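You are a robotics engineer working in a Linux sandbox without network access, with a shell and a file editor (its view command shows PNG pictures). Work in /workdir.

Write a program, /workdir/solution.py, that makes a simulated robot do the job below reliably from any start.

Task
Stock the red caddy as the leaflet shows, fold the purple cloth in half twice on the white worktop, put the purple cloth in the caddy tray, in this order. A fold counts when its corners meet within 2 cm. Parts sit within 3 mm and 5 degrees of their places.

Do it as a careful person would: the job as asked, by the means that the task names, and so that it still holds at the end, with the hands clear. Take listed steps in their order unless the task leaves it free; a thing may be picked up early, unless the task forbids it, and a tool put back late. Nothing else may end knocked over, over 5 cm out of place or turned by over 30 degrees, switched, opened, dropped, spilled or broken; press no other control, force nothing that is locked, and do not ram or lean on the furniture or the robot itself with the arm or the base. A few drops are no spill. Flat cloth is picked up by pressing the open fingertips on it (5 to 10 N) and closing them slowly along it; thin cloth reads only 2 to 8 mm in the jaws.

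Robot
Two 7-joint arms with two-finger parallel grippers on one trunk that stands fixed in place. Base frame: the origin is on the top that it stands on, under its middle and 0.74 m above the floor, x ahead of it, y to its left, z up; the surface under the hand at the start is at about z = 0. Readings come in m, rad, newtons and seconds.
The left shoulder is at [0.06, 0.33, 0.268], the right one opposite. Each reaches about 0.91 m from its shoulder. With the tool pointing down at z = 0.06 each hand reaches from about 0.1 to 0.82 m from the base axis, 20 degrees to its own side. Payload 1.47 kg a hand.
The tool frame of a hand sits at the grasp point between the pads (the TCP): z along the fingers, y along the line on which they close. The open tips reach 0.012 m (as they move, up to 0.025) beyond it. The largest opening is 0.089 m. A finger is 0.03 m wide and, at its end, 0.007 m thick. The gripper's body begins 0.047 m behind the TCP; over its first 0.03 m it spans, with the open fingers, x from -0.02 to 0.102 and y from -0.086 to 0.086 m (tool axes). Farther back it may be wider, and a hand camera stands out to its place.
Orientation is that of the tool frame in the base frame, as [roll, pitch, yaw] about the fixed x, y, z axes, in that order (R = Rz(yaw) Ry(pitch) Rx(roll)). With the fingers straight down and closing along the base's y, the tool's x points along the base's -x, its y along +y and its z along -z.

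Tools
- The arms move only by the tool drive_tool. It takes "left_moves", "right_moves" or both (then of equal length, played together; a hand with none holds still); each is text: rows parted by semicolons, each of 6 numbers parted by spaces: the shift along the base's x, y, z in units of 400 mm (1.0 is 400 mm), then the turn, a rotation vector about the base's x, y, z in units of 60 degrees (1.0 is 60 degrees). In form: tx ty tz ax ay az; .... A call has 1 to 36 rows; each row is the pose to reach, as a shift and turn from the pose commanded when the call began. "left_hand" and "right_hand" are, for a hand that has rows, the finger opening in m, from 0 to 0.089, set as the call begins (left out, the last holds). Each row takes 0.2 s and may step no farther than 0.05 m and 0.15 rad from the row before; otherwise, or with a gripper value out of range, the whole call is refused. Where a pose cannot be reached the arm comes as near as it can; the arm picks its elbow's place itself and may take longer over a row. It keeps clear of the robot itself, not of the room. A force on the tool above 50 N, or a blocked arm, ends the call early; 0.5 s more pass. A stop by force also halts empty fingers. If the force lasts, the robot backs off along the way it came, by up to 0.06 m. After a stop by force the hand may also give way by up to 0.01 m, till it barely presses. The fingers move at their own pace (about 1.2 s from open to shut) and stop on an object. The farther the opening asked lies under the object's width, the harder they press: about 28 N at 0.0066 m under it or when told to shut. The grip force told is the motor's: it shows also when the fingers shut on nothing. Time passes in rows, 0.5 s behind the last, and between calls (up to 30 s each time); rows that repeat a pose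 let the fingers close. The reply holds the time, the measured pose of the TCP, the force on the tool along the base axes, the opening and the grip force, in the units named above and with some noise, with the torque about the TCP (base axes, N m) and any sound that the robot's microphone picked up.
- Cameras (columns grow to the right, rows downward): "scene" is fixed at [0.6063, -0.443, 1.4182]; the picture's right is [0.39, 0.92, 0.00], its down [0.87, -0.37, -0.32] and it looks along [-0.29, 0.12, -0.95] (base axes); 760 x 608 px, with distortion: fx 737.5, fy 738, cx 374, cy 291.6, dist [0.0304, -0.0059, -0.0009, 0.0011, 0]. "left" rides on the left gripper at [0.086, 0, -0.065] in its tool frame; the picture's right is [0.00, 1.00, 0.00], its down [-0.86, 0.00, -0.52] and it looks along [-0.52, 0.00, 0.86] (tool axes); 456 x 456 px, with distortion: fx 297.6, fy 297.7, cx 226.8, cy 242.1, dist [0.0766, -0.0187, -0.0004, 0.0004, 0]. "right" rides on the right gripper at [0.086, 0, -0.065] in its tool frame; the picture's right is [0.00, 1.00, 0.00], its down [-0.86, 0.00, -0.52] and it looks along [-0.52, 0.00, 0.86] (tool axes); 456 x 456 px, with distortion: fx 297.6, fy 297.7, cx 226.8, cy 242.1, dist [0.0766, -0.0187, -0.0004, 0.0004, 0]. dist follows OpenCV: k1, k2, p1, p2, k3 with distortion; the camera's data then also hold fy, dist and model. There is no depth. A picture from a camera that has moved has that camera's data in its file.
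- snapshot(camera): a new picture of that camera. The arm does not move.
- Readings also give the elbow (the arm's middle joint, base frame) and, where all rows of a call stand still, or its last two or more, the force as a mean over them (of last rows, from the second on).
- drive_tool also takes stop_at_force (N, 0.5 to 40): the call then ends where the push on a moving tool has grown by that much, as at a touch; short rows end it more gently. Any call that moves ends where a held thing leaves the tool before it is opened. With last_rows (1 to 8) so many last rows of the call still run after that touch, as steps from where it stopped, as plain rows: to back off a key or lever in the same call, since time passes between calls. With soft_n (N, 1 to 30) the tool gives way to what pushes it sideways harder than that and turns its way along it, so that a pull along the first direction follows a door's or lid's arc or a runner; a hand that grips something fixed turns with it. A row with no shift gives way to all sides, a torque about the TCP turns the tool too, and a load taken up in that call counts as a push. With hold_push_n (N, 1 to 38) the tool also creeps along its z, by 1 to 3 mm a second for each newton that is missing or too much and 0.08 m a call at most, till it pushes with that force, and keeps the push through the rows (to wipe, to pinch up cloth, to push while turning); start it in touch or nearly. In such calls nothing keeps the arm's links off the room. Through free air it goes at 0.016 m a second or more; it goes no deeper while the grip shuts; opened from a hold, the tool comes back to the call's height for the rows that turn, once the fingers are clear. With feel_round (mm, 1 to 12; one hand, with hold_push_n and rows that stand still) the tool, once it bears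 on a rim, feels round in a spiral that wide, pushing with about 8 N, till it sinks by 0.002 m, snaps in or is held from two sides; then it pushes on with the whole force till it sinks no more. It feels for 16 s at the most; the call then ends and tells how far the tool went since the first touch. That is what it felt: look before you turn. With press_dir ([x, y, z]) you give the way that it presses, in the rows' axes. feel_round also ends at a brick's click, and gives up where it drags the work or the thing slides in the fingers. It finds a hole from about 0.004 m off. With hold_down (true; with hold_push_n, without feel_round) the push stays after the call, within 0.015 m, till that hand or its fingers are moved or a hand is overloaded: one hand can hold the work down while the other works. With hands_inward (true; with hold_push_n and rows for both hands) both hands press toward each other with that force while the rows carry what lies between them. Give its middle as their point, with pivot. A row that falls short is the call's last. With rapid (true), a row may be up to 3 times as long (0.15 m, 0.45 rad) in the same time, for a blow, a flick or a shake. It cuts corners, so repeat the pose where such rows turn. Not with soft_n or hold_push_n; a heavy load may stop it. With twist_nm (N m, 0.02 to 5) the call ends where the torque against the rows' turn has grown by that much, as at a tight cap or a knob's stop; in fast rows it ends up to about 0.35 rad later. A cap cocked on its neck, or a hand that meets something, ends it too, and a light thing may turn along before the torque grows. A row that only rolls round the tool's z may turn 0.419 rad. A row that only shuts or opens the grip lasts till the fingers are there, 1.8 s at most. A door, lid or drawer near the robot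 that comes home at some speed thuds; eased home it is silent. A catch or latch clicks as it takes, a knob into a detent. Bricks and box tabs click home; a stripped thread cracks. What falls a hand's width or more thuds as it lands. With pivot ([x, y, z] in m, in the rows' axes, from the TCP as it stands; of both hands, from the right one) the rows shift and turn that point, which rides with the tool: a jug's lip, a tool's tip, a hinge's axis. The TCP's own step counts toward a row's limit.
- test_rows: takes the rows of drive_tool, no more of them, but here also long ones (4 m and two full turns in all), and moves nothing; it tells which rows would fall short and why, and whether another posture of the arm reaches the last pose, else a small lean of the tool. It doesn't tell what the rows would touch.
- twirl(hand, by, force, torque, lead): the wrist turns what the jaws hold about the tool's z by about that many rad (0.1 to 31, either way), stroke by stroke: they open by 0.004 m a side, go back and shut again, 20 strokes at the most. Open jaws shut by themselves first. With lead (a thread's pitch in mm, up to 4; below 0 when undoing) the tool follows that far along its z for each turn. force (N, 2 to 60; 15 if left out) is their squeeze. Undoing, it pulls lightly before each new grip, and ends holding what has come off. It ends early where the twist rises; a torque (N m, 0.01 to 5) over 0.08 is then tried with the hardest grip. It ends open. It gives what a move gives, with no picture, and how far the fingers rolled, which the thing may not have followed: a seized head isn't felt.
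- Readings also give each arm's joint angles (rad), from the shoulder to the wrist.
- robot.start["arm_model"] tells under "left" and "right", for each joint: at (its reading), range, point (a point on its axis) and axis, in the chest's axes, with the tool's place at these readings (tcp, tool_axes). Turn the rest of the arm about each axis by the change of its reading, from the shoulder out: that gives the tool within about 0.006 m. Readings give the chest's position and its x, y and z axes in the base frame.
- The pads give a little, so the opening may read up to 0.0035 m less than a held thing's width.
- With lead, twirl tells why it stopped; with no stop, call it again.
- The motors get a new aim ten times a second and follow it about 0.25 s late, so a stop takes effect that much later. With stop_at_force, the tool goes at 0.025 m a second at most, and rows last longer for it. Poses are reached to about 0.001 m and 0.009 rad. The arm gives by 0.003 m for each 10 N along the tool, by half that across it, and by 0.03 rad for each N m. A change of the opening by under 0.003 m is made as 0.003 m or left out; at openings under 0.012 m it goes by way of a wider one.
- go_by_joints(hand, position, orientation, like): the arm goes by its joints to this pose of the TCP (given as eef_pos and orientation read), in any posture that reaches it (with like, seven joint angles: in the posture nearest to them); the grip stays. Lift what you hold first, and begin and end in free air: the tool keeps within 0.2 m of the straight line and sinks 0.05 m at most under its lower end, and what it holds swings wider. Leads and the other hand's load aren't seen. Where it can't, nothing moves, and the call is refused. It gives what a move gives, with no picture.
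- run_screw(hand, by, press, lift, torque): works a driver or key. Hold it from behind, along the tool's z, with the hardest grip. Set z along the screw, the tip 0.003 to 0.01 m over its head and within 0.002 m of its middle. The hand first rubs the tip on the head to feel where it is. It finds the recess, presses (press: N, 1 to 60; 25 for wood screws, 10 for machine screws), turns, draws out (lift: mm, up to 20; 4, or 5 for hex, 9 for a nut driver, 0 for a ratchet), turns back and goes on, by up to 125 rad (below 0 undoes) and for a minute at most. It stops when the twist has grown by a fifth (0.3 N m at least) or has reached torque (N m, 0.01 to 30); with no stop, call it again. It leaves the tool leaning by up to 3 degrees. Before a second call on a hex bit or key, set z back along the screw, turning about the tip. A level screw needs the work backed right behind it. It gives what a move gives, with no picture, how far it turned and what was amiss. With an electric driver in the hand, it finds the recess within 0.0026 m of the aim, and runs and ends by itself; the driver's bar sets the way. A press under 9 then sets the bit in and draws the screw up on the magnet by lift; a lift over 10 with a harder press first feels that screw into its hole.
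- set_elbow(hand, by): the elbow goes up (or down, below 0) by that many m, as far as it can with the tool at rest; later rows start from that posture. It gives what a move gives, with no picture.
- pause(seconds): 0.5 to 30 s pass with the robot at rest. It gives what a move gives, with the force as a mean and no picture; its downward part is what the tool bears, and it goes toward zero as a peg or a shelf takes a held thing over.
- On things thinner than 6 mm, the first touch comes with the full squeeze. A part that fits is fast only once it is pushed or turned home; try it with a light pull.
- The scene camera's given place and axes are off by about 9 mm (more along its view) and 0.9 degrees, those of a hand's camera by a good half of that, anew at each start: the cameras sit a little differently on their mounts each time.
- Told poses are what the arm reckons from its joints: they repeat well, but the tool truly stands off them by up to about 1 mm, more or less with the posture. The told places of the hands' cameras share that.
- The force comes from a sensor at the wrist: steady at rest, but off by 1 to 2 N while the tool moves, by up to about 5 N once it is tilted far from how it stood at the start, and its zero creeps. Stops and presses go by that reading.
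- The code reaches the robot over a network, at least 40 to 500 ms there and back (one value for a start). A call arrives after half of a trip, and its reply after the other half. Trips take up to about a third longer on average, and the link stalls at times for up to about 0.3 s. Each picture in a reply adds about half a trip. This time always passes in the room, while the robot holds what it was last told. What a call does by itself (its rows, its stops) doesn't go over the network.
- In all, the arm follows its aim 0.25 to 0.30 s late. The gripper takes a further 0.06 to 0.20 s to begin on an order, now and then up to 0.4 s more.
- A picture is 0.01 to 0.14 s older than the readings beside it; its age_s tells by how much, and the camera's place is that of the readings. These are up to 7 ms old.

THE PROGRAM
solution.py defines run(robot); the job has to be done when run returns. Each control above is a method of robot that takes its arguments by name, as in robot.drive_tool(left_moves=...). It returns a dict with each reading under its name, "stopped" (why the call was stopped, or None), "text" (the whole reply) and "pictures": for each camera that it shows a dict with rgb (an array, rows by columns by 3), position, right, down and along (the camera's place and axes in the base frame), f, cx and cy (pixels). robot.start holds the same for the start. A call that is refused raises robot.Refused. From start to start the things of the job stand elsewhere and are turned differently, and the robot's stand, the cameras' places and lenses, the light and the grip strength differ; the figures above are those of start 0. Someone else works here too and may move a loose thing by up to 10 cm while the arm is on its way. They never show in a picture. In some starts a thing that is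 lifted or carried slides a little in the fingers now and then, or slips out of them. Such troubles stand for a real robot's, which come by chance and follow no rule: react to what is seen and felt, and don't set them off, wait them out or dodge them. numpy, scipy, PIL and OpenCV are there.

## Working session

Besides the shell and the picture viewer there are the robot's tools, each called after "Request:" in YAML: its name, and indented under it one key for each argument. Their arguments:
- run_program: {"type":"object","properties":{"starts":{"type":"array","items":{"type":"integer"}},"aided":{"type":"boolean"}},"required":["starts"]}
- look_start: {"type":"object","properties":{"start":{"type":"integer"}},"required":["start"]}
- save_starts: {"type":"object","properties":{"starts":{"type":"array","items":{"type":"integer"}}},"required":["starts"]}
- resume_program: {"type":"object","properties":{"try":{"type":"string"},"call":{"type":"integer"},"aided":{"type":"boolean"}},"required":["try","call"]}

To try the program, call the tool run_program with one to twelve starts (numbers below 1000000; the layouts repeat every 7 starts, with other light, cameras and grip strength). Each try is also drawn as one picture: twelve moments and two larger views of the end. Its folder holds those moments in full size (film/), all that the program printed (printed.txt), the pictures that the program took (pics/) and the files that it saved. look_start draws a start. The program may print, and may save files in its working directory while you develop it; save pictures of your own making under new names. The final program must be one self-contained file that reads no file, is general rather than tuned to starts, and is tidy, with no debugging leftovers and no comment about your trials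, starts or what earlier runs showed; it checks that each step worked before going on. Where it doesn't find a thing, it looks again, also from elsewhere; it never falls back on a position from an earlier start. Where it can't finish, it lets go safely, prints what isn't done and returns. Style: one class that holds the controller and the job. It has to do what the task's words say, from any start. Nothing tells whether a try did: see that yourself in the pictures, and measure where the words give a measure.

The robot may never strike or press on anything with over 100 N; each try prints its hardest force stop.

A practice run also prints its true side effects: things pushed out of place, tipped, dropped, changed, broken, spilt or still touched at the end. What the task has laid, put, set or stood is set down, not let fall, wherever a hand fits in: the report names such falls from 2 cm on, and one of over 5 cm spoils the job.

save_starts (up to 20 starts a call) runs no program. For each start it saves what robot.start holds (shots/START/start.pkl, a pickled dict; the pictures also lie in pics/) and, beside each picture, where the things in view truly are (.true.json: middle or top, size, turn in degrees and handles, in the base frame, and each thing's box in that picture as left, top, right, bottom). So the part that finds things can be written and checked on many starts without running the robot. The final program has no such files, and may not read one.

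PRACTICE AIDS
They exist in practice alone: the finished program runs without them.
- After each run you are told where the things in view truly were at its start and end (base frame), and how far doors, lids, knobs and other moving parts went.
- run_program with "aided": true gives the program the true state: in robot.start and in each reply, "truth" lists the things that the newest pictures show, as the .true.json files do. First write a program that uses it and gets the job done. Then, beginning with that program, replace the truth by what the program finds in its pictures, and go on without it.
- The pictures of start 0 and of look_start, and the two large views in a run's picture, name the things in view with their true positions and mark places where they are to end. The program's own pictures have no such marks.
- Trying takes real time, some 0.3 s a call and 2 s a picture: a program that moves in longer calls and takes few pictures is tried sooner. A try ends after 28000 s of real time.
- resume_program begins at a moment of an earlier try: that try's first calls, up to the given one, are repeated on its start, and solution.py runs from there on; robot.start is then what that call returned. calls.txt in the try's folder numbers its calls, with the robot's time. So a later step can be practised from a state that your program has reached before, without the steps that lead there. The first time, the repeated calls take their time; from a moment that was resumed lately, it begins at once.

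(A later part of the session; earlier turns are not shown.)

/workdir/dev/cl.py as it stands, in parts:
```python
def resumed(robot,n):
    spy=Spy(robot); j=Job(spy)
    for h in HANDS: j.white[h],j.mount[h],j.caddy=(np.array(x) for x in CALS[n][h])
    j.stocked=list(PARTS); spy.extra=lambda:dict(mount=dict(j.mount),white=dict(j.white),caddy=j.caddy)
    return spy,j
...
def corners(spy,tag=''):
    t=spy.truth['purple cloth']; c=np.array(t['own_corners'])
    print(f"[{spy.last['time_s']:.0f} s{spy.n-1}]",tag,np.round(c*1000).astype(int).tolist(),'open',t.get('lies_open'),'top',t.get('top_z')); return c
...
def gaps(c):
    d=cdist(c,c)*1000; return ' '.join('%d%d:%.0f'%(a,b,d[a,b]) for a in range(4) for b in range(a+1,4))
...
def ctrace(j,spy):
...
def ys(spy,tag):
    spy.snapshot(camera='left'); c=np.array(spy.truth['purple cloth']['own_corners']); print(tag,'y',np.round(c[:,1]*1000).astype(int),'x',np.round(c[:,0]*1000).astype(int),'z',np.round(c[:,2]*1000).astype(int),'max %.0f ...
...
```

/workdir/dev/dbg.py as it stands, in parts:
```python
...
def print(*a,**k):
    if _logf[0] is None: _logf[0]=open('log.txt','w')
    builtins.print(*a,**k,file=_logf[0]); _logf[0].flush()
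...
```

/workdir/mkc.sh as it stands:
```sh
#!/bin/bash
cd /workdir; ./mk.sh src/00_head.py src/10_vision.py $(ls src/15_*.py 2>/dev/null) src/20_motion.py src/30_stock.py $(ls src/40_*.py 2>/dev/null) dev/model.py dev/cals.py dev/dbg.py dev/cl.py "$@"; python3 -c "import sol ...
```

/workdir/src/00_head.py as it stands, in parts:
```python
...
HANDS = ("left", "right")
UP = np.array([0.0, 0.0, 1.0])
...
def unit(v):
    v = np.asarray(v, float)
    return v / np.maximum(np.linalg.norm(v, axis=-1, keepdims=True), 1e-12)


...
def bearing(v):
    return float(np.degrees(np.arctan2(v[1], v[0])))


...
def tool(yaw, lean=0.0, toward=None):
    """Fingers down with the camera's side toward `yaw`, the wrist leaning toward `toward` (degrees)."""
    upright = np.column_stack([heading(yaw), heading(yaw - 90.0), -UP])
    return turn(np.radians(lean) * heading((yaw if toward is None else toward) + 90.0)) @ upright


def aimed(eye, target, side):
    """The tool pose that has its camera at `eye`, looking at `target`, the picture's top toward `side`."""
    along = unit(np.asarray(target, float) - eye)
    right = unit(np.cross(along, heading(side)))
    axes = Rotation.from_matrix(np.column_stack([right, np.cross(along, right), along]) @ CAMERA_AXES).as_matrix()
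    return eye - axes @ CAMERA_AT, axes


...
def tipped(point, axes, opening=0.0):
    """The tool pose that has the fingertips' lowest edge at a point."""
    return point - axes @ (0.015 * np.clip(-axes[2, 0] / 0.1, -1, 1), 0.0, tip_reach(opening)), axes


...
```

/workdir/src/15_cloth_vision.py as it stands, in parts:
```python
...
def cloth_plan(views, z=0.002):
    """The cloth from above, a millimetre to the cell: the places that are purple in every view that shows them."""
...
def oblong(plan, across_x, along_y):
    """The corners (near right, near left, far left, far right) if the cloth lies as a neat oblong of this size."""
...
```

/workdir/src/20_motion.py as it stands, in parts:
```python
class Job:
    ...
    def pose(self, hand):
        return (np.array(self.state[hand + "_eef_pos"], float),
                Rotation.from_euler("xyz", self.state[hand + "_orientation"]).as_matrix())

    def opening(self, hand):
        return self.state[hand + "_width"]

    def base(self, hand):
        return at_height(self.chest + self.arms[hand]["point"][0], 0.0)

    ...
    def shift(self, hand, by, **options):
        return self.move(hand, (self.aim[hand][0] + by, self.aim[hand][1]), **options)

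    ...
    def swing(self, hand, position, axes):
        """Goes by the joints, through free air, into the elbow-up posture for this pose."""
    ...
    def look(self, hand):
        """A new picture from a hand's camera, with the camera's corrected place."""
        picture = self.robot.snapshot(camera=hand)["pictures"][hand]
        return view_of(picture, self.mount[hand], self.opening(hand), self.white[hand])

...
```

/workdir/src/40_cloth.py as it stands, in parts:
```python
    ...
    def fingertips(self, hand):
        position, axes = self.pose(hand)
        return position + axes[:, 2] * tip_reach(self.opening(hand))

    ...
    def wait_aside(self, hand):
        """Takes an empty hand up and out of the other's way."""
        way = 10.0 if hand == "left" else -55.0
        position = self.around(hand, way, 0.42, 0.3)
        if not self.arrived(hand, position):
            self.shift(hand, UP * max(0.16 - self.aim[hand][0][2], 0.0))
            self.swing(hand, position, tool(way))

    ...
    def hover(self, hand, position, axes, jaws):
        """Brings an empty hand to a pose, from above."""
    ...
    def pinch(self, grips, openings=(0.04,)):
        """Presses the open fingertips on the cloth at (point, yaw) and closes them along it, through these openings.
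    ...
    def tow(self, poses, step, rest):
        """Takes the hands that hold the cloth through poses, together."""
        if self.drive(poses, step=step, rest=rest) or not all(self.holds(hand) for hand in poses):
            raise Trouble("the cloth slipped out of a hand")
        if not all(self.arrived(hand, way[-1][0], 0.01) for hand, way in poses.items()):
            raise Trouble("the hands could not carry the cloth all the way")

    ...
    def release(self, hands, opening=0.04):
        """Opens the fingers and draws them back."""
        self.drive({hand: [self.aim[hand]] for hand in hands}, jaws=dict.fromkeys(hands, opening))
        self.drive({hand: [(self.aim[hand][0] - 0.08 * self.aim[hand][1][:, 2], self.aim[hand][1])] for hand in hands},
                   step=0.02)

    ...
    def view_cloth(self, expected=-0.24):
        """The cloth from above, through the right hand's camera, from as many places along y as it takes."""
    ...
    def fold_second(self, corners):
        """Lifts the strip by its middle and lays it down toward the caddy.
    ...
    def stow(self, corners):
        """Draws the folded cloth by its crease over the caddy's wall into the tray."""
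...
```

```bash
cd /workdir; cat > dev/c21.py <<'E'
def run(robot):
    spy,j=resumed(robot,N)
    pl=cloth_plan([j.look('right')]); q=oblong(pl,(0.145,0.168),(0.3,0.325)); corners(spy,'strip')
    j.wait_aside('right')
    far,near=q[2:].mean(0),q[:2].mean(0); way=unit(far-near); along=np.cross(UP,way); a=bearing(way)
    RL=tool(a+90,LEAN,a); z=np.zeros(3)
    pt=far-(OPEN/2-OUT)*way+C*along
    j.hover('left',*tipped(pt+UP*0.016,RL,OPEN),OPEN)
    j.shift('left',-UP*0.028,step=0.005,stop_at_force=4); j.shift('left',z,rest=3,hold_push_n=PUSHL)
    spy.tag='pressed'; j.look('left')
    w0=OPEN
    for w in (*np.arange(OPEN-0.005,0.0115,-0.005),0.0):
        j.shift('left',-way*KEEP*(w0-max(w,0.004))/2,jaws=w,rest=0 if w else 5,hold_push_n=PUSHL); w0=w
    spy.tag='bitten'; j.look('left'); print('left w',j.opening('left'),j.fingertips('left')); corners(spy,'bitten')
    j.pinch({'right':(near+0.013*way,a+180)},(ROPEN,)); print('right w',j.opening('right'),j.fingertips('right'))
    P={h:j.aim[h] for h in HANDS}; base=j.fingertips('right')
    def go(pts,step,rest):
        j.tow({h:[(P[h][0]+(dx,y-base[1]+(ah if h=='left' else 0),zz),P[h][1]) for dx,y,zz,ah in pts] for h in HANDS},step,rest)
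    go([(0,base[1],0.03,0)],0.018,1); spy.tag='lifted'; j.look('left')
    go([(0,base[1],0.17,0)],0.018,2); ys(spy,'hang w %.1f %.1f'%(j.opening('left')*1000,j.opening('right')*1000))
    go([(-0.005,-0.36,0.17,0)],0.02,4); ys(spy,'back')
    go([(-0.005,-0.33,0.12,0),(-0.007,-0.28,0.075,0),(-0.012,-0.24,0.042,AH*.25),(-0.016,-0.21,0.022,AH*.6),(-0.02,-0.17,ZEND,AH)],0.012,2); ys(spy,'down')
    j.release(HANDS,0.022); ys(spy,'free')
    j.wait_aside('left'); spy.tag='view'; j.view_cloth(); print(gaps(corners(spy,'end')))
    print('real',time.time()-spy.t0)
E
cat > dev/p21.py <<'E'
N=96; LEAN=5; OPEN=0.03; OUT=0.003; C=-0.017; PUSHL=6.5; KEEP=1; ROPEN=0.035; AH=0.0; ZEND=0.008
E
./mkc.sh dev/p21.py dev/c21.py
```

```text
(no output)
```

Request:
resume_program:
  try: "074_start96"
  call: 210
  aided: true

```text
start 96: the program crashed; ended at 463 s after 16 calls; force stops 0; side effects: wiping cloth is still touched; picture: runs/075_start96/film.png
truly, at the start (base frame, m): cleaner can middle [0.207, -0.451, 0.067], turned 92.0 degrees; dye can middle [0.094, -0.624, 0.067], turned 150.0 degrees; developer can middle [0.216, -0.559, 0.067], turned 142.0 degrees; pocket lamp middle [0.242, -0.643, 0.052], turned 64.0 degrees; marking crayon middle [0.339, -0.518, 0.043], turned 58.0 degrees; purple cloth middle [0.227, -0.266, 0.019], its own corners [[0.198, -0.319, 0.001], [0.143, -0.22, 0.001], [0.334, -0.243, 0.001], [0.223, -0.389, 0.002]], 28% lying open; white worktop top [0.044, -0.24, 0.0], turned 90.0 degrees; caddy tray top [0.255, 0.095, 0.004], turned 90.0 degrees; red caddy middle [0.217, 0.095, 0.021], turned 90.0 degrees; clipboard middle [-0.148, -0.73, 0.009], turned 94.0 degrees
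truly, at the end (base frame, m): cleaner can middle [0.108, -0.003, 0.071], turned 143.0 degrees; dye can middle [0.108, 0.058, 0.071], turned -48.0 degrees; purple cloth middle [0.319, -0.234, 0.003], its own corners [[0.393, -0.39, 0.001], [0.396, -0.087, 0.005], [0.396, -0.08, 0.009], [0.398, -0.383, 0.002]], 48% lying open; white worktop top [0.044, -0.24, 0.0], turned 90.0 degrees; caddy tray top [0.255, 0.095, 0.004], turned 90.0 degrees; red caddy middle [0.217, 0.095, 0.021], turned 90.0 degrees
Traceback (most recent call last):
  File "solution.py", line 1921, in run
    j.pinch({'right':(near+0.013*way,a+180)},(ROPEN,)); print('right w',j.opening('right'),j.fingertips('right'))
    ~~~~~~~^^^^^^^^^^^^^^^^^^^^^^^^^^^^^^^^^^^^^^^^^^^
  File "solution.py", line 1385, in pinch
    self.press(hand, point, yaw, openings[0], PUSH, 3)
    ~~~~~~~~~~^^^^^^^^^^^^^^^^^^^^^^^^^^^^^^^^^^^^^^^^
  File "solution.py", line 1375, in press
    self.hover(hand, *self.fingers_at(hand, at_height(point, 0.014), yaw, opening), opening)
    ~~~~~~~~~~^^^^^^^^^^^^^^^^^^^^^^^^^^^^^^^^^^^^^^^^^^^^^^^^^^^^^^^^^^^^^^^^^^^^^^^^^^^^^^
  File "solution.py", line 1367, in hover
    raise Trouble(f"the {hand} hand can't get over the cloth")
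<run_path>.Trouble: the right hand can't get over the cloth
```

```bash
cd /workdir; d=$(ls -d runs/* | tail -1); echo $d; cat $d/log.txt | cut -c1-200; cat dev/pics.py
```

```text
runs/075_start96
[437 s0] strip [[392, -396, 1], [393, -82, 6], [392, -76, 11], [396, -389, 2]] open 0.5 top 0.011
left w 0.0027 [ 0.3731 -0.2526  0.0025]
[460 s2] bitten [[393, -390, 1], [396, -87, 5], [396, -80, 9], [398, -383, 2]] open 0.48 top 0.013
  REFUSED go_by_joints it found no way there; nothing moved
import sys,glob,pickle,numpy as np,cv2
# usage: pics.py cols scale run:idx run:idx ...
cols=int(sys.argv[1]); sc=float(sys.argv[2]); ims=[]
for a in sys.argv[3:]:
    if a.endswith(('.png','.jpg')): im=cv2.imread(a); lab=a[-18:]
    else:
        r,i=a.split(':'); f=glob.glob('/workdir/runs/%s/s%03d_*.pkl'%(r,int(i)))[0]; p=pickle.load(open(f,'rb')); im=np.ascontiguousarray(np.array(p['rgb'])[...,::-1]); lab='%s %s %s'%(r[-7:],i,p['tag'])
    im=cv2.resize(im,None,fx=sc*456/im.shape[0],fy=sc*456/im.shape[0],interpolation=cv2.INTER_AREA); cv2.putText(im,lab,(3,12),0,0.4,(0,255,255),1); ims.append(im)
h=max(i.shape[0] for i in ims); w=max(i.shape[1] for i in ims); o=np.zeros((h*((len(ims)-1)//cols+1),w*cols,3),np.uint8)
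for k,i in enumerate(ims): o[k//cols*h:k//cols*h+i.shape[0],k%cols*w:k%cols*w+i.shape[1]]=i
cv2.imwrite('/workdir/v/a.png',o)
```

```bash
cd /workdir; python3 dev/pics.py 2 1.3 075_start96:1 075_start96:2
```

```text
(no output)
```

View /workdir/v/a.png

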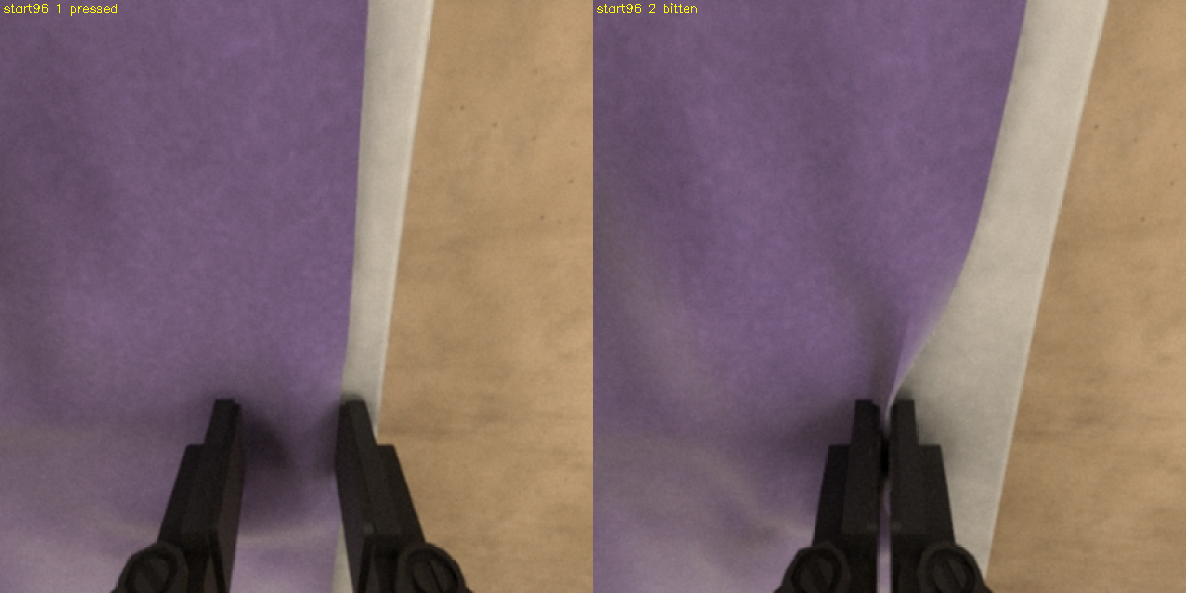

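```bash
cd /workdir; python3 - <<'E'
s=open('dev/c21.py').read()
line="    j.pinch({'right':(near+0.013*way,a+180)},(ROPEN,)); print('right w',j.opening('right'),j.fingertips('right'))\n"
s=s.replace(line,'')
s=s.replace("    RL=tool(a+90",line.replace('0.013','RIN')+"    RL=tool(a+90")
open('dev/c21.py','w').write(s)
E
echo "N=96; LEAN=7; OPEN=0.027; OUT=0.003; C=-0.017; PUSHL=6.5; KEEP=1; ROPEN=0.03; RIN=0.008; AH=0.0; ZEND=0.008" > dev/p21.py; ./mkc.sh dev/p21.py dev/c21.py
```

```text
(no output)
```

Request:
resume_program:
  try: "074_start96"
  call: 210
  aided: true

```text
start 96: the program crashed; ended at 485 s after 25 calls; force stops 0; side effects: wiping cloth is still touched; picture: runs/076_start96/film.png
truly, at the start (base frame, m): cleaner can middle [0.207, -0.451, 0.067], turned 92.0 degrees; dye can middle [0.094, -0.624, 0.067], turned 150.0 degrees; developer can middle [0.216, -0.559, 0.067], turned 142.0 degrees; pocket lamp middle [0.242, -0.643, 0.052], turned 64.0 degrees; marking crayon middle [0.339, -0.518, 0.043], turned 58.0 degrees; purple cloth middle [0.227, -0.266, 0.019], its own corners [[0.198, -0.319, 0.001], [0.143, -0.22, 0.001], [0.334, -0.243, 0.001], [0.223, -0.389, 0.002]], 28% lying open; white worktop top [0.044, -0.24, 0.0], turned 90.0 degrees; caddy tray top [0.255, 0.095, 0.004], turned 90.0 degrees; red caddy middle [0.217, 0.095, 0.021], turned 90.0 degrees; clipboard middle [-0.148, -0.73, 0.009], turned 94.0 degrees
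truly, at the end (base frame, m): cleaner can middle [0.108, -0.003, 0.071], turned 143.0 degrees; purple cloth middle [0.302, -0.267, 0.093], its own corners [[0.322, -0.267, 0.001], [0.319, -0.214, 0.003], [0.382, -0.249, 0.036], [0.394, -0.285, 0.066]], 14% lying open; caddy tray top [0.255, 0.095, 0.004], turned 90.0 degrees; leaflet middle [-0.145, -0.298, 0.133], turned 103.0 degrees; red caddy middle [0.217, 0.095, 0.021], turned 90.0 degrees
Traceback (most recent call last):
  File "solution.py", line 1927, in run
    go([(-0.005,-0.36,0.17,0)],0.02,4); ys(spy,'back')
    ~~^^^^^^^^^^^^^^^^^^^^^^^^^^^^^^^^
  File "solution.py", line 1924, in go
    j.tow({h:[(P[h][0]+(dx,y-base[1]+(ah if h=='left' else 0),zz),P[h][1]) for dx,y,zz,ah in pts] for h in HANDS},step,rest)
    ~~~~~^^^^^^^^^^^^^^^^^^^^^^^^^^^^^^^^^^^^^^^^^^^^^^^^^^^^^^^^^^^^^^^^^^^^^^^^^^^^^^^^^^^^^^^^^^^^^^^^^^^^^^^^^^^^^^^^^^^
  File "solution.py", line 1406, in tow
    raise Trouble("the hands could not carry the cloth all the way")
<run_path>.Trouble: the hands could not carry the cloth all the way
```

```bash
cd /workdir; d=$(ls -d runs/* | tail -1); echo $d; cat $d/log.txt | cut -c1-200
```

```text
runs/076_start96
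[437 s0] strip [[392, -396, 1], [393, -82, 6], [392, -76, 11], [396, -389, 2]] open 0.5 top 0.011
right w 0.0049 [ 0.2478 -0.2319  0.0016]
left w 0.0061 [ 0.3758 -0.2526  0.0025]
[478 s2] bitten [[379, -393, 1], [381, -85, 6], [381, -80, 10], [383, -386, 2]] open 0.47 top 0.02
hang w 1.9 4.6 y [-264 -198 -231 -272] x [323 332 385 397] z [ 1  4 37 66] max 116
  [485.0] lifted drive_tool left [ 0.3764 -0.2794  0.1927] w 0.0019 F [0.4, 0.4, 0.0] q [ 1.06  1.13 -0.02  0.39  0.12  1.68  2.61] SHORT 
  [485.0] lifted drive_tool right [ 0.2465 -0.2685  0.1961] w 0.0046 F [0.2, 1.0, -0.1] q [ 0.46 -1.07 -0.13  2.89 -0.11  1.32 -2.69] SHORT 
      ['left hand out of reach, approached as far as the arm can: row 2 (row 2: the arm is stretched; short by 0.008 m and 0.0 rad)']
```

```bash
cd /workdir; python3 dev/pics.py 4 0.8 076_start96:1 076_start96:2 076_start96:3 076_start96:4
```

```text
(no output)
```

View /workdir/v/a.png

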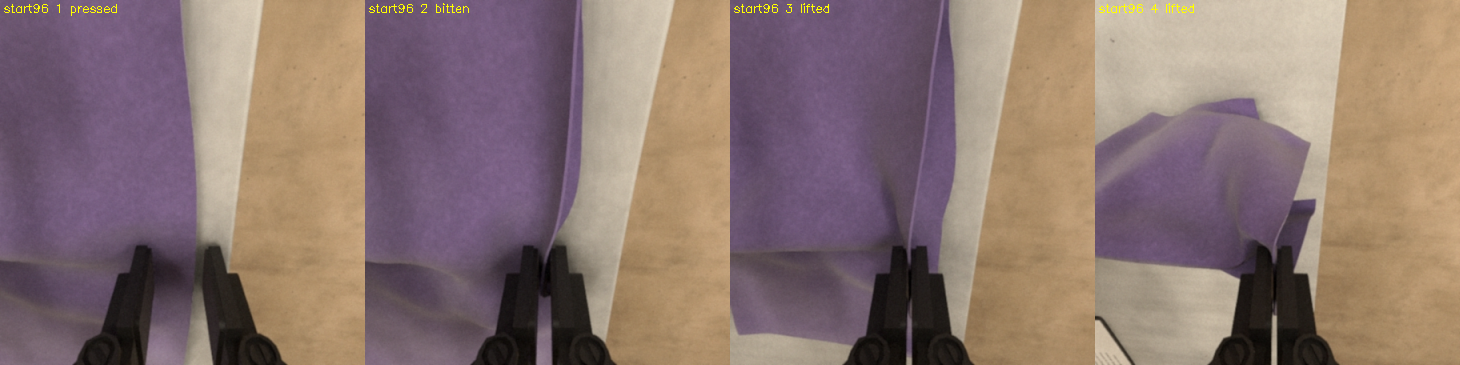

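```bash
cd /workdir; cat > dev/c22.py <<'E'
def run(robot):
    spy,j=resumed(robot,N); ctrace(j,spy)
    pl=cloth_plan([j.look('right')]); q=oblong(pl,(0.145,0.168),(0.3,0.325)); corners(spy,'strip')
    q[2:,1]+=DY
    j.fold_second(q)
    j.wait_aside('left'); pl=j.view_cloth()
    if STOW:
        j.stow(oblong(pl,(0.145,0.17),(0.135,0.175))); j.view_cloth(0.1)
    print('real',time.time()-spy.t0)
E
echo "N=96; DY=0.001; STOW=0; SLOWLY=(0.062,0.057,0.051,0.044,0.036,0.028,0.02,0.012)" > dev/p22.py; ./mkc.sh dev/p22.py dev/c22.py; cat > dev/last.sh <<'E'
#!/bin/bash
cd /workdir; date; d=$(ls -d runs/* | tail -1); echo $d; cat $d/log.txt | cut -c1-${W:-170} | head -${N:-40}
E
chmod +x dev/last.sh
```

```text
(no output)
```

Request:
resume_program:
  try: "074_start96"
  call: 210
  aided: true

```text
start 96: the program ran to its end; ended at 509 s after 34 calls; force stops 0; side effects: none; picture: runs/077_start96/film.png
truly, at the start (base frame, m): cleaner can middle [0.207, -0.451, 0.067], turned 92.0 degrees; dye can middle [0.094, -0.624, 0.067], turned 150.0 degrees; developer can middle [0.216, -0.559, 0.067], turned 142.0 degrees; pocket lamp middle [0.242, -0.643, 0.052], turned 64.0 degrees; marking crayon middle [0.339, -0.518, 0.043], turned 58.0 degrees; purple cloth middle [0.227, -0.266, 0.019], its own corners [[0.198, -0.319, 0.001], [0.143, -0.22, 0.001], [0.334, -0.243, 0.001], [0.223, -0.389, 0.002]], 28% lying open; white worktop top [0.044, -0.24, 0.0], turned 90.0 degrees; caddy tray top [0.255, 0.095, 0.004], turned 90.0 degrees; red caddy middle [0.217, 0.095, 0.021], turned 90.0 degrees; clipboard middle [-0.148, -0.73, 0.009], turned 94.0 degrees
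truly, at the end (base frame, m): cleaner can middle [0.108, -0.003, 0.071], turned 143.0 degrees; dye can middle [0.108, 0.058, 0.071], turned -48.0 degrees; developer can middle [0.107, 0.157, 0.071], turned -76.0 degrees; pocket lamp middle [0.107, 0.107, 0.056], turned -152.0 degrees; marking crayon middle [0.108, 0.204, 0.047], turned 24.0 degrees; purple cloth middle [0.307, -0.235, 0.004], its own corners [[0.38, -0.319, 0.004], [0.383, -0.302, 0.001], [0.388, -0.294, 0.001], [0.389, -0.303, 0.006]], 26% lying open; white worktop top [0.044, -0.24, 0.0], turned 90.0 degrees; caddy tray top [0.255, 0.095, 0.004], turned 90.0 degrees; red caddy middle [0.217, 0.095, 0.021], turned 90.0 degrees
```

```bash
/workdir/dev/last.sh
```

```text
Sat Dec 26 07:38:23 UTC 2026
runs/077_start96
[437 s0] strip [[392, -396, 1], [393, -82, 6], [392, -76, 11], [396, -389, 2]] open 0.5 top 0.011
     pinch left [ 385 -236    3] yaw -1 w 4.6 right [ 253 -231    2] yaw 179 w 4.6
     tow w 4.6 4.6 y [-242 -234 -231 -239] x [380 390 393 391] z [19 35 35 36] max 23
     tow w 4.6 4.6 y [-370 -364 -360 -369] x [378 385 387 392] z [12 26 24 32] max 24
     tow w 4.9 4.6 y [-319 -302 -294 -303] x [380 383 388 389] z [4 1 1 5] max 26
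[498 s3] fold_second  -> None
[508 s4] view [[380,-319,4],[383,-302,1],[388,-294,1],[389,-303,6]] sides [157 159 174 162] stray 9 gaps [ 8  9 26]
real 168.0231068134308
```

```bash
cd /workdir; cat > dev/c23.py <<'E'
def run(robot):
    spy,j=resumed(robot,N); ctrace(j,spy)
    pl=cloth_plan([j.look('right')]); q=oblong(pl,(0.145,0.168),(0.3,0.325)); corners(spy,'strip')
    q[2:,1]+=DY
    dr=j.drive
    def dr2(ways,**k):
        r=dr(ways,**k)
        if 'hold_push_n' in k or k.get('step')==0.035:
            print('  ',*['%s w%.1f F%s T%s tilt%s z%.1f'%(h[0],j.opening(h)*1000,np.round(j.state[h+'_ft_force'],1).tolist(),np.round(j.state[h+'_ft_torque'],2).tolist(),np.round(j.pose(h)[1][:2,2]*1000).astype(int).tolist(),j.fingertips(h)[2]*1000) for h in ways])
        return r
    j.drive=dr2
    j.fold_second(q)
    j.wait_aside('left'); pl=j.view_cloth()
    print('real',time.time()-spy.t0)
E
echo "N=96; DY=0.001; PUSH=10; SLOWLY=(0.0415,0.038,0.033,0.027,0.02,0.012)" > dev/p22.py; ./mkc.sh dev/p22.py dev/c23.py
```

```text
(no output)
```

Request:
resume_program:
  try: "074_start96"
  call: 210
  aided: true

```text
start 96: the program ran to its end; ended at 506 s after 32 calls; force stops 0; side effects: none; picture: runs/078_start96/film.png
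truly, at the start (base frame, m): cleaner can middle [0.207, -0.451, 0.067], turned 92.0 degrees; dye can middle [0.094, -0.624, 0.067], turned 150.0 degrees; developer can middle [0.216, -0.559, 0.067], turned 142.0 degrees; pocket lamp middle [0.242, -0.643, 0.052], turned 64.0 degrees; marking crayon middle [0.339, -0.518, 0.043], turned 58.0 degrees; purple cloth middle [0.227, -0.266, 0.019], its own corners [[0.198, -0.319, 0.001], [0.143, -0.22, 0.001], [0.334, -0.243, 0.001], [0.223, -0.389, 0.002]], 28% lying open; white worktop top [0.044, -0.24, 0.0], turned 90.0 degrees; caddy tray top [0.255, 0.095, 0.004], turned 90.0 degrees; red caddy middle [0.217, 0.095, 0.021], turned 90.0 degrees; clipboard middle [-0.148, -0.73, 0.009], turned 94.0 degrees
truly, at the end (base frame, m): cleaner can middle [0.108, -0.003, 0.071], turned 143.0 degrees; dye can middle [0.108, 0.058, 0.071], turned -48.0 degrees; developer can middle [0.107, 0.157, 0.071], turned -76.0 degrees; pocket lamp middle [0.107, 0.107, 0.056], turned -152.0 degrees; marking crayon middle [0.108, 0.204, 0.047], turned 24.0 degrees; purple cloth middle [0.287, -0.25, 0.011], its own corners [[0.322, -0.315, 0.001], [0.307, -0.291, 0.003], [0.367, -0.307, 0.004], [0.385, -0.315, 0.001]], 27% lying open; white worktop top [0.044, -0.24, 0.0], turned 90.0 degrees; caddy tray top [0.255, 0.095, 0.004], turned 90.0 degrees; red caddy middle [0.217, 0.095, 0.021], turned 90.0 degrees
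```

```bash
/workdir/dev/last.sh
```

```text
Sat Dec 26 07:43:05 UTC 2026
runs/078_start96
[437 s0] strip [[392, -396, 1], [393, -82, 6], [392, -76, 11], [396, -389, 2]] open 0.5 top 0.011
   l w39.5 F[0.3, 0.0, 0.2] T[0.0, 0.03, 0.01] tilt[-4, 1] z12.6
   l w40.3 F[-0.4, 2.1, 8.8] T[0.06, 0.05, 0.02] tilt[2, -4] z4.4
   r w41.0 F[0.0, 0.1, 0.5] T[-0.02, -0.02, -0.01] tilt[-2, 4] z14.6
   r w42.2 F[-2.6, -1.1, 11.1] T[-0.08, 0.0, -0.03] tilt[2, 2] z2.8
   l w38.0 F[-0.8, 1.6, 10.8] T[0.09, 0.0, 0.02] tilt[3, -11] z4.0 r w38.8 F[-0.3, 0.3, 6.2] T[-0.03, -0.02, -0.01] tilt[5, 2] z2.9
   l w33.4 F[-0.2, 0.8, 10.3] T[0.06, 0.01, 0.01] tilt[9, -11] z4.1 r w33.1 F[0.0, -0.3, 5.9] T[-0.06, -0.07, -0.01] tilt[9, 1] z2.6
   l w28.1 F[0.1, 1.4, 10.3] T[0.03, 0.01, 0.0] tilt[9, -7] z4.0 r w28.1 F[0.5, -1.2, 9.2] T[-0.08, -0.07, -0.02] tilt[7, 3] z2.5
   l w20.9 F[-0.4, 1.8, 10.5] T[0.04, -0.03, 0.01] tilt[7, -11] z3.9 r w19.4 F[0.5, -0.5, 7.0] T[-0.01, -0.09, -0.01] tilt[4, 0] z2.2
   l w11.8 F[-0.2, 0.9, 9.9] T[0.03, 0.03, 0.01] tilt[6, -9] z3.4 r w11.8 F[0.9, -0.3, 8.1] T[0.04, -0.1, -0.02] tilt[9, 4] z1.4
   l w2.7 F[0.6, -0.8, 10.7] T[-0.03, 0.09, -0.01] tilt[12, -15] z2.8 r w4.9 F[1.0, -0.4, 6.5] T[-0.04, -0.06, -0.01] tilt[5, 0] z1.3
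     pinch left [ 388 -237    3] yaw -1 w 2.7 right [ 255 -231    1] yaw 179 w 4.9
     tow w 2.7 4.6 y [-268 -212 -236 -238] x [344 340 388 392] z [ 1  5 19 20] max 60
     tow w 2.7 4.6 y [-317 -304 -343 -364] x [339 320 380 388] z [ 1  8  8 14] max 91
     tow w 2.7 4.6 y [-315 -290 -306 -312] x [321 307 365 384] z [1 3 3 1] max 80
[497 s3] fold_second  -> None
[506 s4] view [[322,-315,1],[307,-291,3],[367,-307,4],[385,-315,1]] sides [159 162 158 183] stray 20 gaps [20 28 82]
real 222.13248705863953
```

```bash
cd /workdir; python3 dev/pics.py 3 1.0 074_start96:35 074_start92:35 074_start94:35 074_start96:36 074_start92:36 074_start94:36
```

```text
(no output)
```

View /workdir/v/a.png

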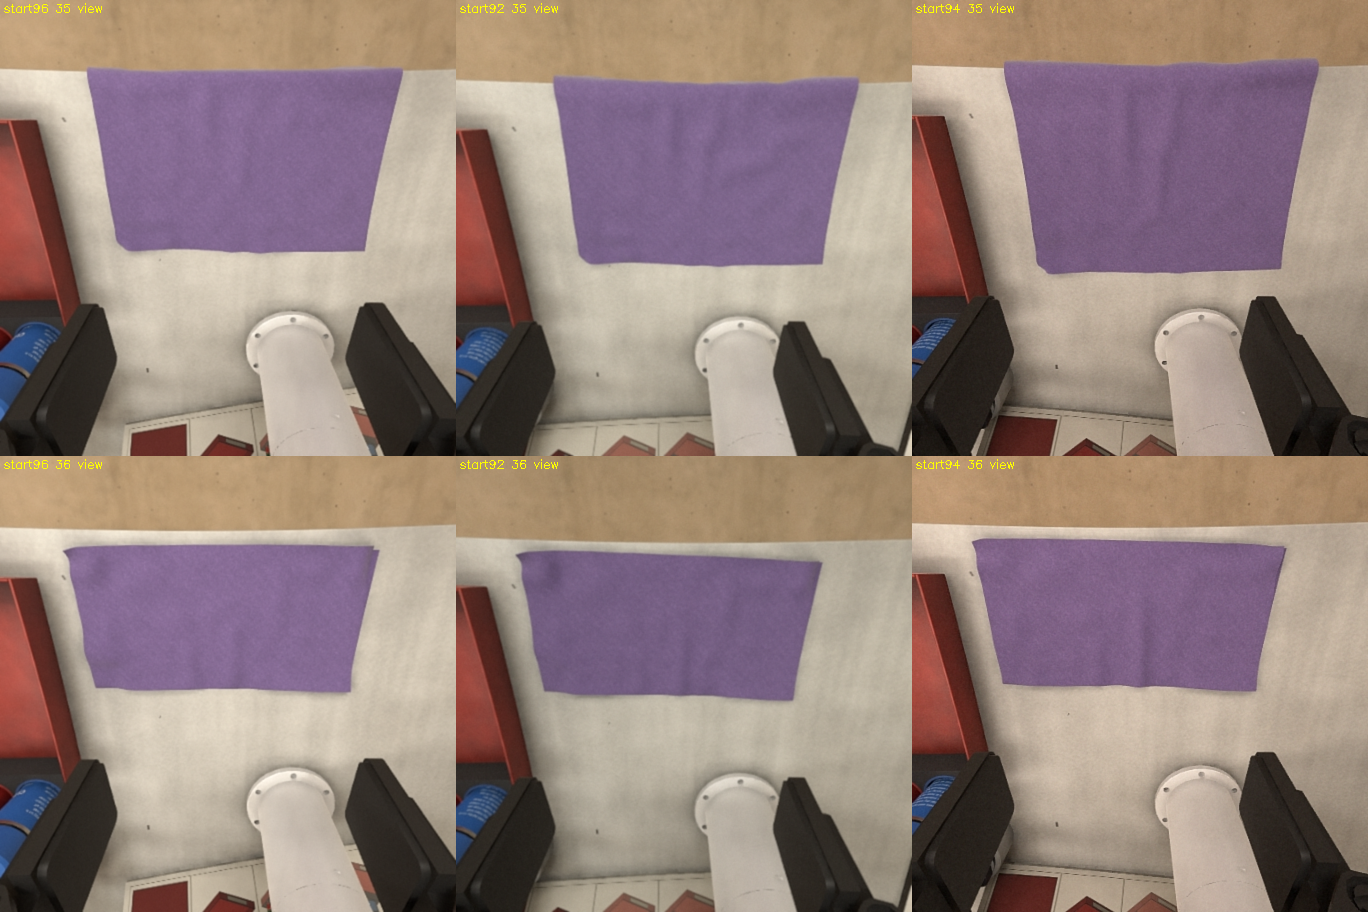

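```bash
cd /workdir; cat > dev/c24.py <<'E'
def run(robot):
    spy,j=resumed(robot,N); ctrace(j,spy)
    pl=cloth_plan([j.look('right')]); q=oblong(pl,(0.145,0.168),(0.3,0.325)); corners(spy,'strip')
    far,near=q[2:].mean(0),q[:2].mean(0); way=unit(far-near); a=bearing(way)
    j.pinch({'right':(near+0.013*way,a+180)},(0.0415,))
    j.swing('left',*aimed(np.array([0.36,0.0,0.3]),(0.33,-0.3,0.08),-90))
    def sh(tag): spy.tag=tag; ys(spy,tag)
    for k,(pts,step) in enumerate(WAY):
        j.tow({'right':[tipped(np.array(p[:3]),tool(p[3],p[4],p[3]+180)) for p in pts]},step,2); sh('leg%d'%k)
    j.release(['right'],0.025); sh('free')
    j.wait_aside('left'); pl=j.view_cloth()
    print('real',time.time()-spy.t0)
E
cat > dev/p22.py <<'E'
N=96
WAY=[([(0.27,-0.235,0.08,180,10),(0.30,-0.235,0.16,180,30)],0.018),([(0.33,-0.26,0.25,180,45),(0.33,-0.47,0.25,180,45)],0.025),
     ([(0.33,-0.45,0.20,180,45),(0.33,-0.38,0.11,170,30)],0.014),([(0.33,-0.29,0.04,150,10),(0.33,-0.2,0.008,135,0),(0.33,-0.16,0.006,135,0)],0.014)]
E
./mkc.sh dev/p22.py dev/c24.py
```

```text
(no output)
```

Request:
resume_program:
  try: "074_start96"
  call: 210
  aided: true

```text
start 96: the program ran to its end; ended at 489 s after 24 calls; force stops 0; side effects: none; picture: runs/079_start96/film.png
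truly, at the start (base frame, m): cleaner can middle [0.207, -0.451, 0.067], turned 92.0 degrees; dye can middle [0.094, -0.624, 0.067], turned 150.0 degrees; developer can middle [0.216, -0.559, 0.067], turned 142.0 degrees; pocket lamp middle [0.242, -0.643, 0.052], turned 64.0 degrees; marking crayon middle [0.339, -0.518, 0.043], turned 58.0 degrees; purple cloth middle [0.227, -0.266, 0.019], its own corners [[0.198, -0.319, 0.001], [0.143, -0.22, 0.001], [0.334, -0.243, 0.001], [0.223, -0.389, 0.002]], 28% lying open; white worktop top [0.044, -0.24, 0.0], turned 90.0 degrees; caddy tray top [0.255, 0.095, 0.004], turned 90.0 degrees; red caddy middle [0.217, 0.095, 0.021], turned 90.0 degrees; clipboard middle [-0.148, -0.73, 0.009], turned 94.0 degrees
truly, at the end (base frame, m): cleaner can middle [0.108, -0.003, 0.071], turned 143.0 degrees; dye can middle [0.108, 0.058, 0.071], turned -48.0 degrees; developer can middle [0.107, 0.157, 0.071], turned -76.0 degrees; pocket lamp middle [0.107, 0.107, 0.056], turned -152.0 degrees; marking crayon middle [0.108, 0.204, 0.047], turned 24.0 degrees; purple cloth middle [0.339, -0.257, 0.005], its own corners [[0.343, -0.367, 0.012], [0.347, -0.352, 0.001], [0.338, -0.336, 0.001], [0.351, -0.361, 0.012]], 26% lying open; white worktop top [0.044, -0.24, 0.0], turned 90.0 degrees; caddy tray top [0.255, 0.095, 0.004], turned 90.0 degrees; red caddy middle [0.217, 0.095, 0.021], turned 90.0 degrees
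```

```bash
cd /workdir; dev/last.sh; python3 dev/pics.py 3 1.0 079_start96:{1,2,3,4,5,6}
```

```text
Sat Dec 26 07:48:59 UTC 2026
runs/079_start96
[437 s0] strip [[392, -396, 1], [393, -82, 6], [392, -76, 11], [396, -389, 2]] open 0.5 top 0.011
     pinch right [ 254 -231    1] yaw 179 w 3.4
leg0 y [-292 -172 -160 -293] x [306 329 328 313] z [1 4 6 2] max 134
leg1 y [-472 -464 -459 -481] x [321 328 329 328] z [53 60 58 58] max 22
leg2 y [-442 -417 -405 -444] x [326 338 333 336] z [1 1 1 1] max 39
leg3 y [-367 -352 -336 -361] x [343 347 338 351] z [11  1  1 12] max 33
free y [-367 -352 -336 -361] x [343 347 338 351] z [12  1  1 12] max 33
[488 s6] view [[343,-367,12],[347,-352,1],[338,-336,1],[351,-361,12]] sides [160 157 160 160] stray 4 gaps [10 15 33]
real 172.13730812072754
```

View /workdir/v/a.png

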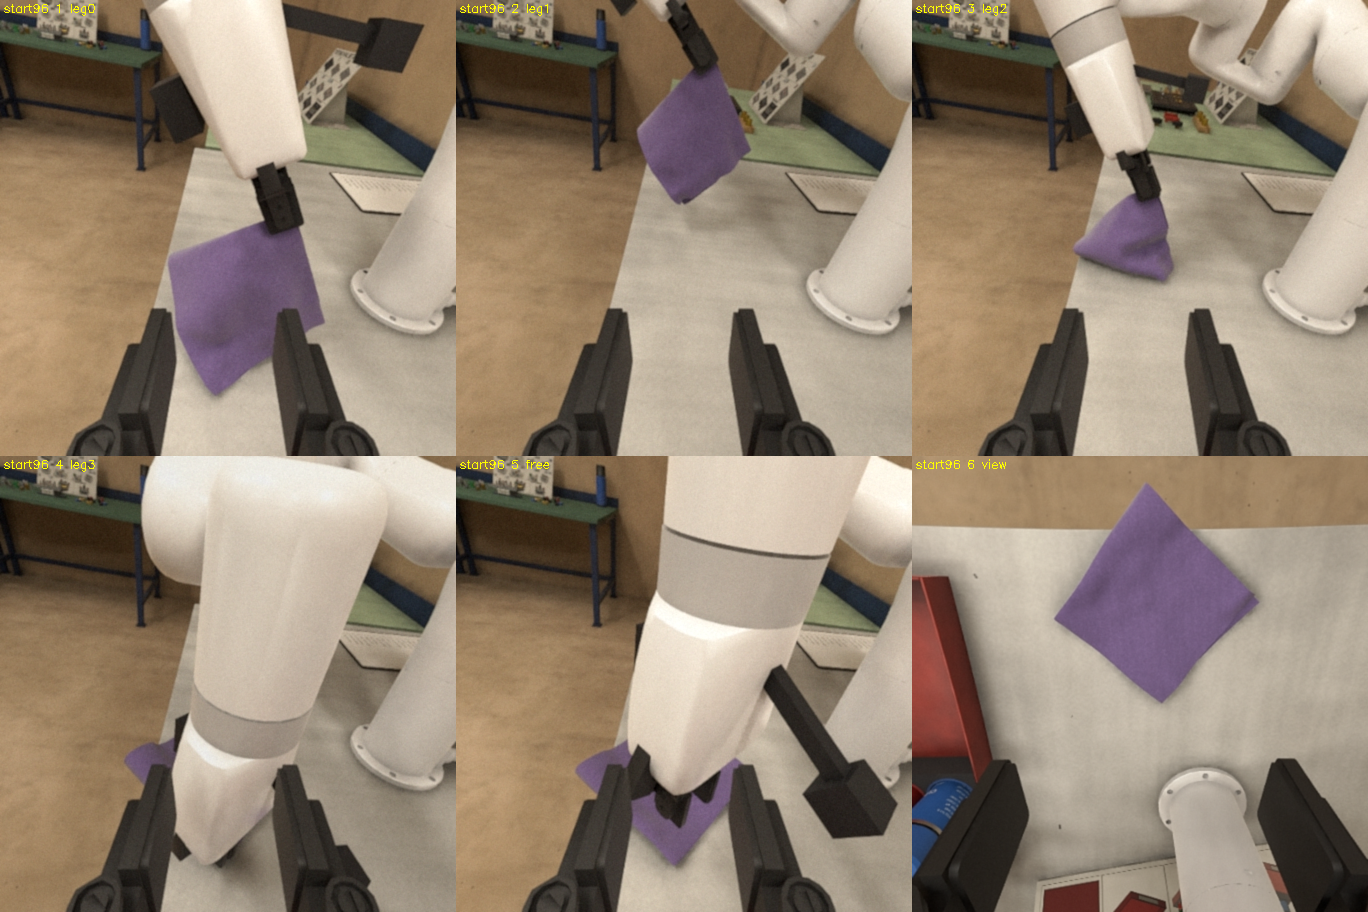

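```bash
cd /workdir; cat > dev/c24.py <<'E'
def run(robot):
    spy,j=resumed(robot,N); ctrace(j,spy)
    pl=cloth_plan([j.look('right')]); q=oblong(pl,(0.145,0.168),(0.3,0.325)); corners(spy,'strip')
    far,near=q[2:].mean(0),q[:2].mean(0); way=unit(far-near); a=bearing(way)
    j.pinch({'right':(near+INSET*way,a)},OPENS)
    j.swing('left',*aimed(np.array([0.42,-0.05,0.3]),(0.36,-0.5,0.03),-90))
    def sh(tag): spy.tag=tag; ys(spy,tag)
    for k,(pts,step) in enumerate(WAY):
        j.tow({'right':[tipped(np.array(p[:3]),tool(*p[3:])) for p in pts]},step,2); sh('leg%d'%k)
    j.release(['right'],0.025)
    j.wait_aside('left'); pl=j.view_cloth(-0.42)
    print('real',time.time()-spy.t0)
E
cat > dev/p22.py <<'E'
N=96; INSET=0.013; OPENS=(0.0415,)
Y=-0.55
WAY=[([(0.27,-0.235,0.08,0,10,0),(0.30,-0.235,0.16,0,30,0),(0.32,-0.26,0.25,0,45,0),(0.44,Y,0.25,90,45,90),(0.44,Y,0.09,90,45,90)],0.02),
     ([(0.39,Y,0.057,85,40,100),(0.33,Y,0.035,70,35,130)],0.012),([(0.26,Y,0.018,50,35,135),(0.17,Y,0.012,45,35,135)],0.012)]
E
./mkc.sh dev/p22.py dev/c24.py
```

```text
(no output)
```

Request:
resume_program:
  try: "074_start96"
  call: 210
  aided: true

```text
start 96: the program crashed; ended at 472 s after 14 calls; force stops 0; side effects: wiping cloth is still touched; picture: runs/080_start96/film.png
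truly, at the start (base frame, m): cleaner can middle [0.207, -0.451, 0.067], turned 92.0 degrees; dye can middle [0.094, -0.624, 0.067], turned 150.0 degrees; developer can middle [0.216, -0.559, 0.067], turned 142.0 degrees; pocket lamp middle [0.242, -0.643, 0.052], turned 64.0 degrees; marking crayon middle [0.339, -0.518, 0.043], turned 58.0 degrees; purple cloth middle [0.227, -0.266, 0.019], its own corners [[0.198, -0.319, 0.001], [0.143, -0.22, 0.001], [0.334, -0.243, 0.001], [0.223, -0.389, 0.002]], 28% lying open; white worktop top [0.044, -0.24, 0.0], turned 90.0 degrees; caddy tray top [0.255, 0.095, 0.004], turned 90.0 degrees; red caddy middle [0.217, 0.095, 0.021], turned 90.0 degrees; clipboard middle [-0.148, -0.73, 0.009], turned 94.0 degrees
truly, at the end (base frame, m): cleaner can middle [0.108, -0.003, 0.071], turned 143.0 degrees; dye can middle [0.108, 0.058, 0.071], turned -48.0 degrees; developer can middle [0.107, 0.157, 0.071], turned -76.0 degrees; pocket lamp middle [0.107, 0.107, 0.056], turned -152.0 degrees; marking crayon middle [0.108, 0.204, 0.047], turned 24.0 degrees; purple cloth middle [0.298, -0.545, 0.004], its own corners [[0.405, -0.547, 0.006], [0.401, -0.534, 0.003], [0.404, -0.529, 0.001], [0.404, -0.539, 0.007]], 26% lying open; white worktop top [0.044, -0.24, 0.0], turned 90.0 degrees; caddy tray top [0.255, 0.095, 0.004], turned 90.0 degrees; red caddy middle [0.217, 0.095, 0.021], turned 90.0 degrees; clipboard middle [-0.148, -0.73, 0.009], turned 94.0 degrees; leaflet middle [-0.145, -0.298, 0.133], turned 103.0 degrees
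Traceback (most recent call last):
  File "solution.py", line 1918, in run
    j.tow({'right':[tipped(np.array(p[:3]),tool(*p[3:])) for p in pts]},step,2); sh('leg%d'%k)
    ~~~~~^^^^^^^^^^^^^^^^^^^^^^^^^^^^^^^^^^^^^^^^^^^^^^^^^^^^^^^^^^^^^^^^^^^^^^
  File "solution.py", line 1406, in tow
    raise Trouble("the hands could not carry the cloth all the way")
<run_path>.Trouble: the hands could not carry the cloth all the way
```

```bash
cd /workdir; dev/last.sh; python3 dev/pics.py 4 0.8 080_start96:{1,2,3,4}
```

```text
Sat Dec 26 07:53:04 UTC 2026
runs/080_start96
[437 s0] strip [[392, -396, 1], [393, -82, 6], [392, -76, 11], [396, -389, 2]] open 0.5 top 0.011
     pinch right [ 254 -231    2] yaw -1 w 3.4
leg0 y [-558 -545 -542 -548] x [427 420 410 431] z [-109 -102 -102 -104] max 24
leg1 y [-529 -516 -515 -519] x [432 425 420 432] z [-98 -92 -93 -91] max 19
  [472.0] leg1 drive_tool right [ 0.1894 -0.5417  0.0335] w 0.003 F [0.0, -0.4, 0.3] q [-0.27 -0.54 -1.41  3.01 -2.92  0.16  0.34] SHORT 
      ["right hand out of reach, approached as far as the arm can: row 13 (row 13: the arm would meet the robot's body; short by 0.009 m and 0.017 rad)"]Traceback (most recent call last):
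  File "/workdir/dev/pics.py", line 7, in <module>
    r,i=a.split(':'); f=glob.glob('/workdir/runs/%s/s%03d_*.pkl'%(r,int(i)))[0]; p=pickle.load(open(f,'rb')); im=np.ascontiguousarray(np.array(p['rgb'])[...,::-1]); lab='%s %s %s'%(r[-7:],i,p['tag'])
                        ~~~~~~~~~~~~~~~~~~~~~~~~~~~~~~~~~~~~~~~~~~~~~~~~~~~~^^^
IndexError: list index out of range
```

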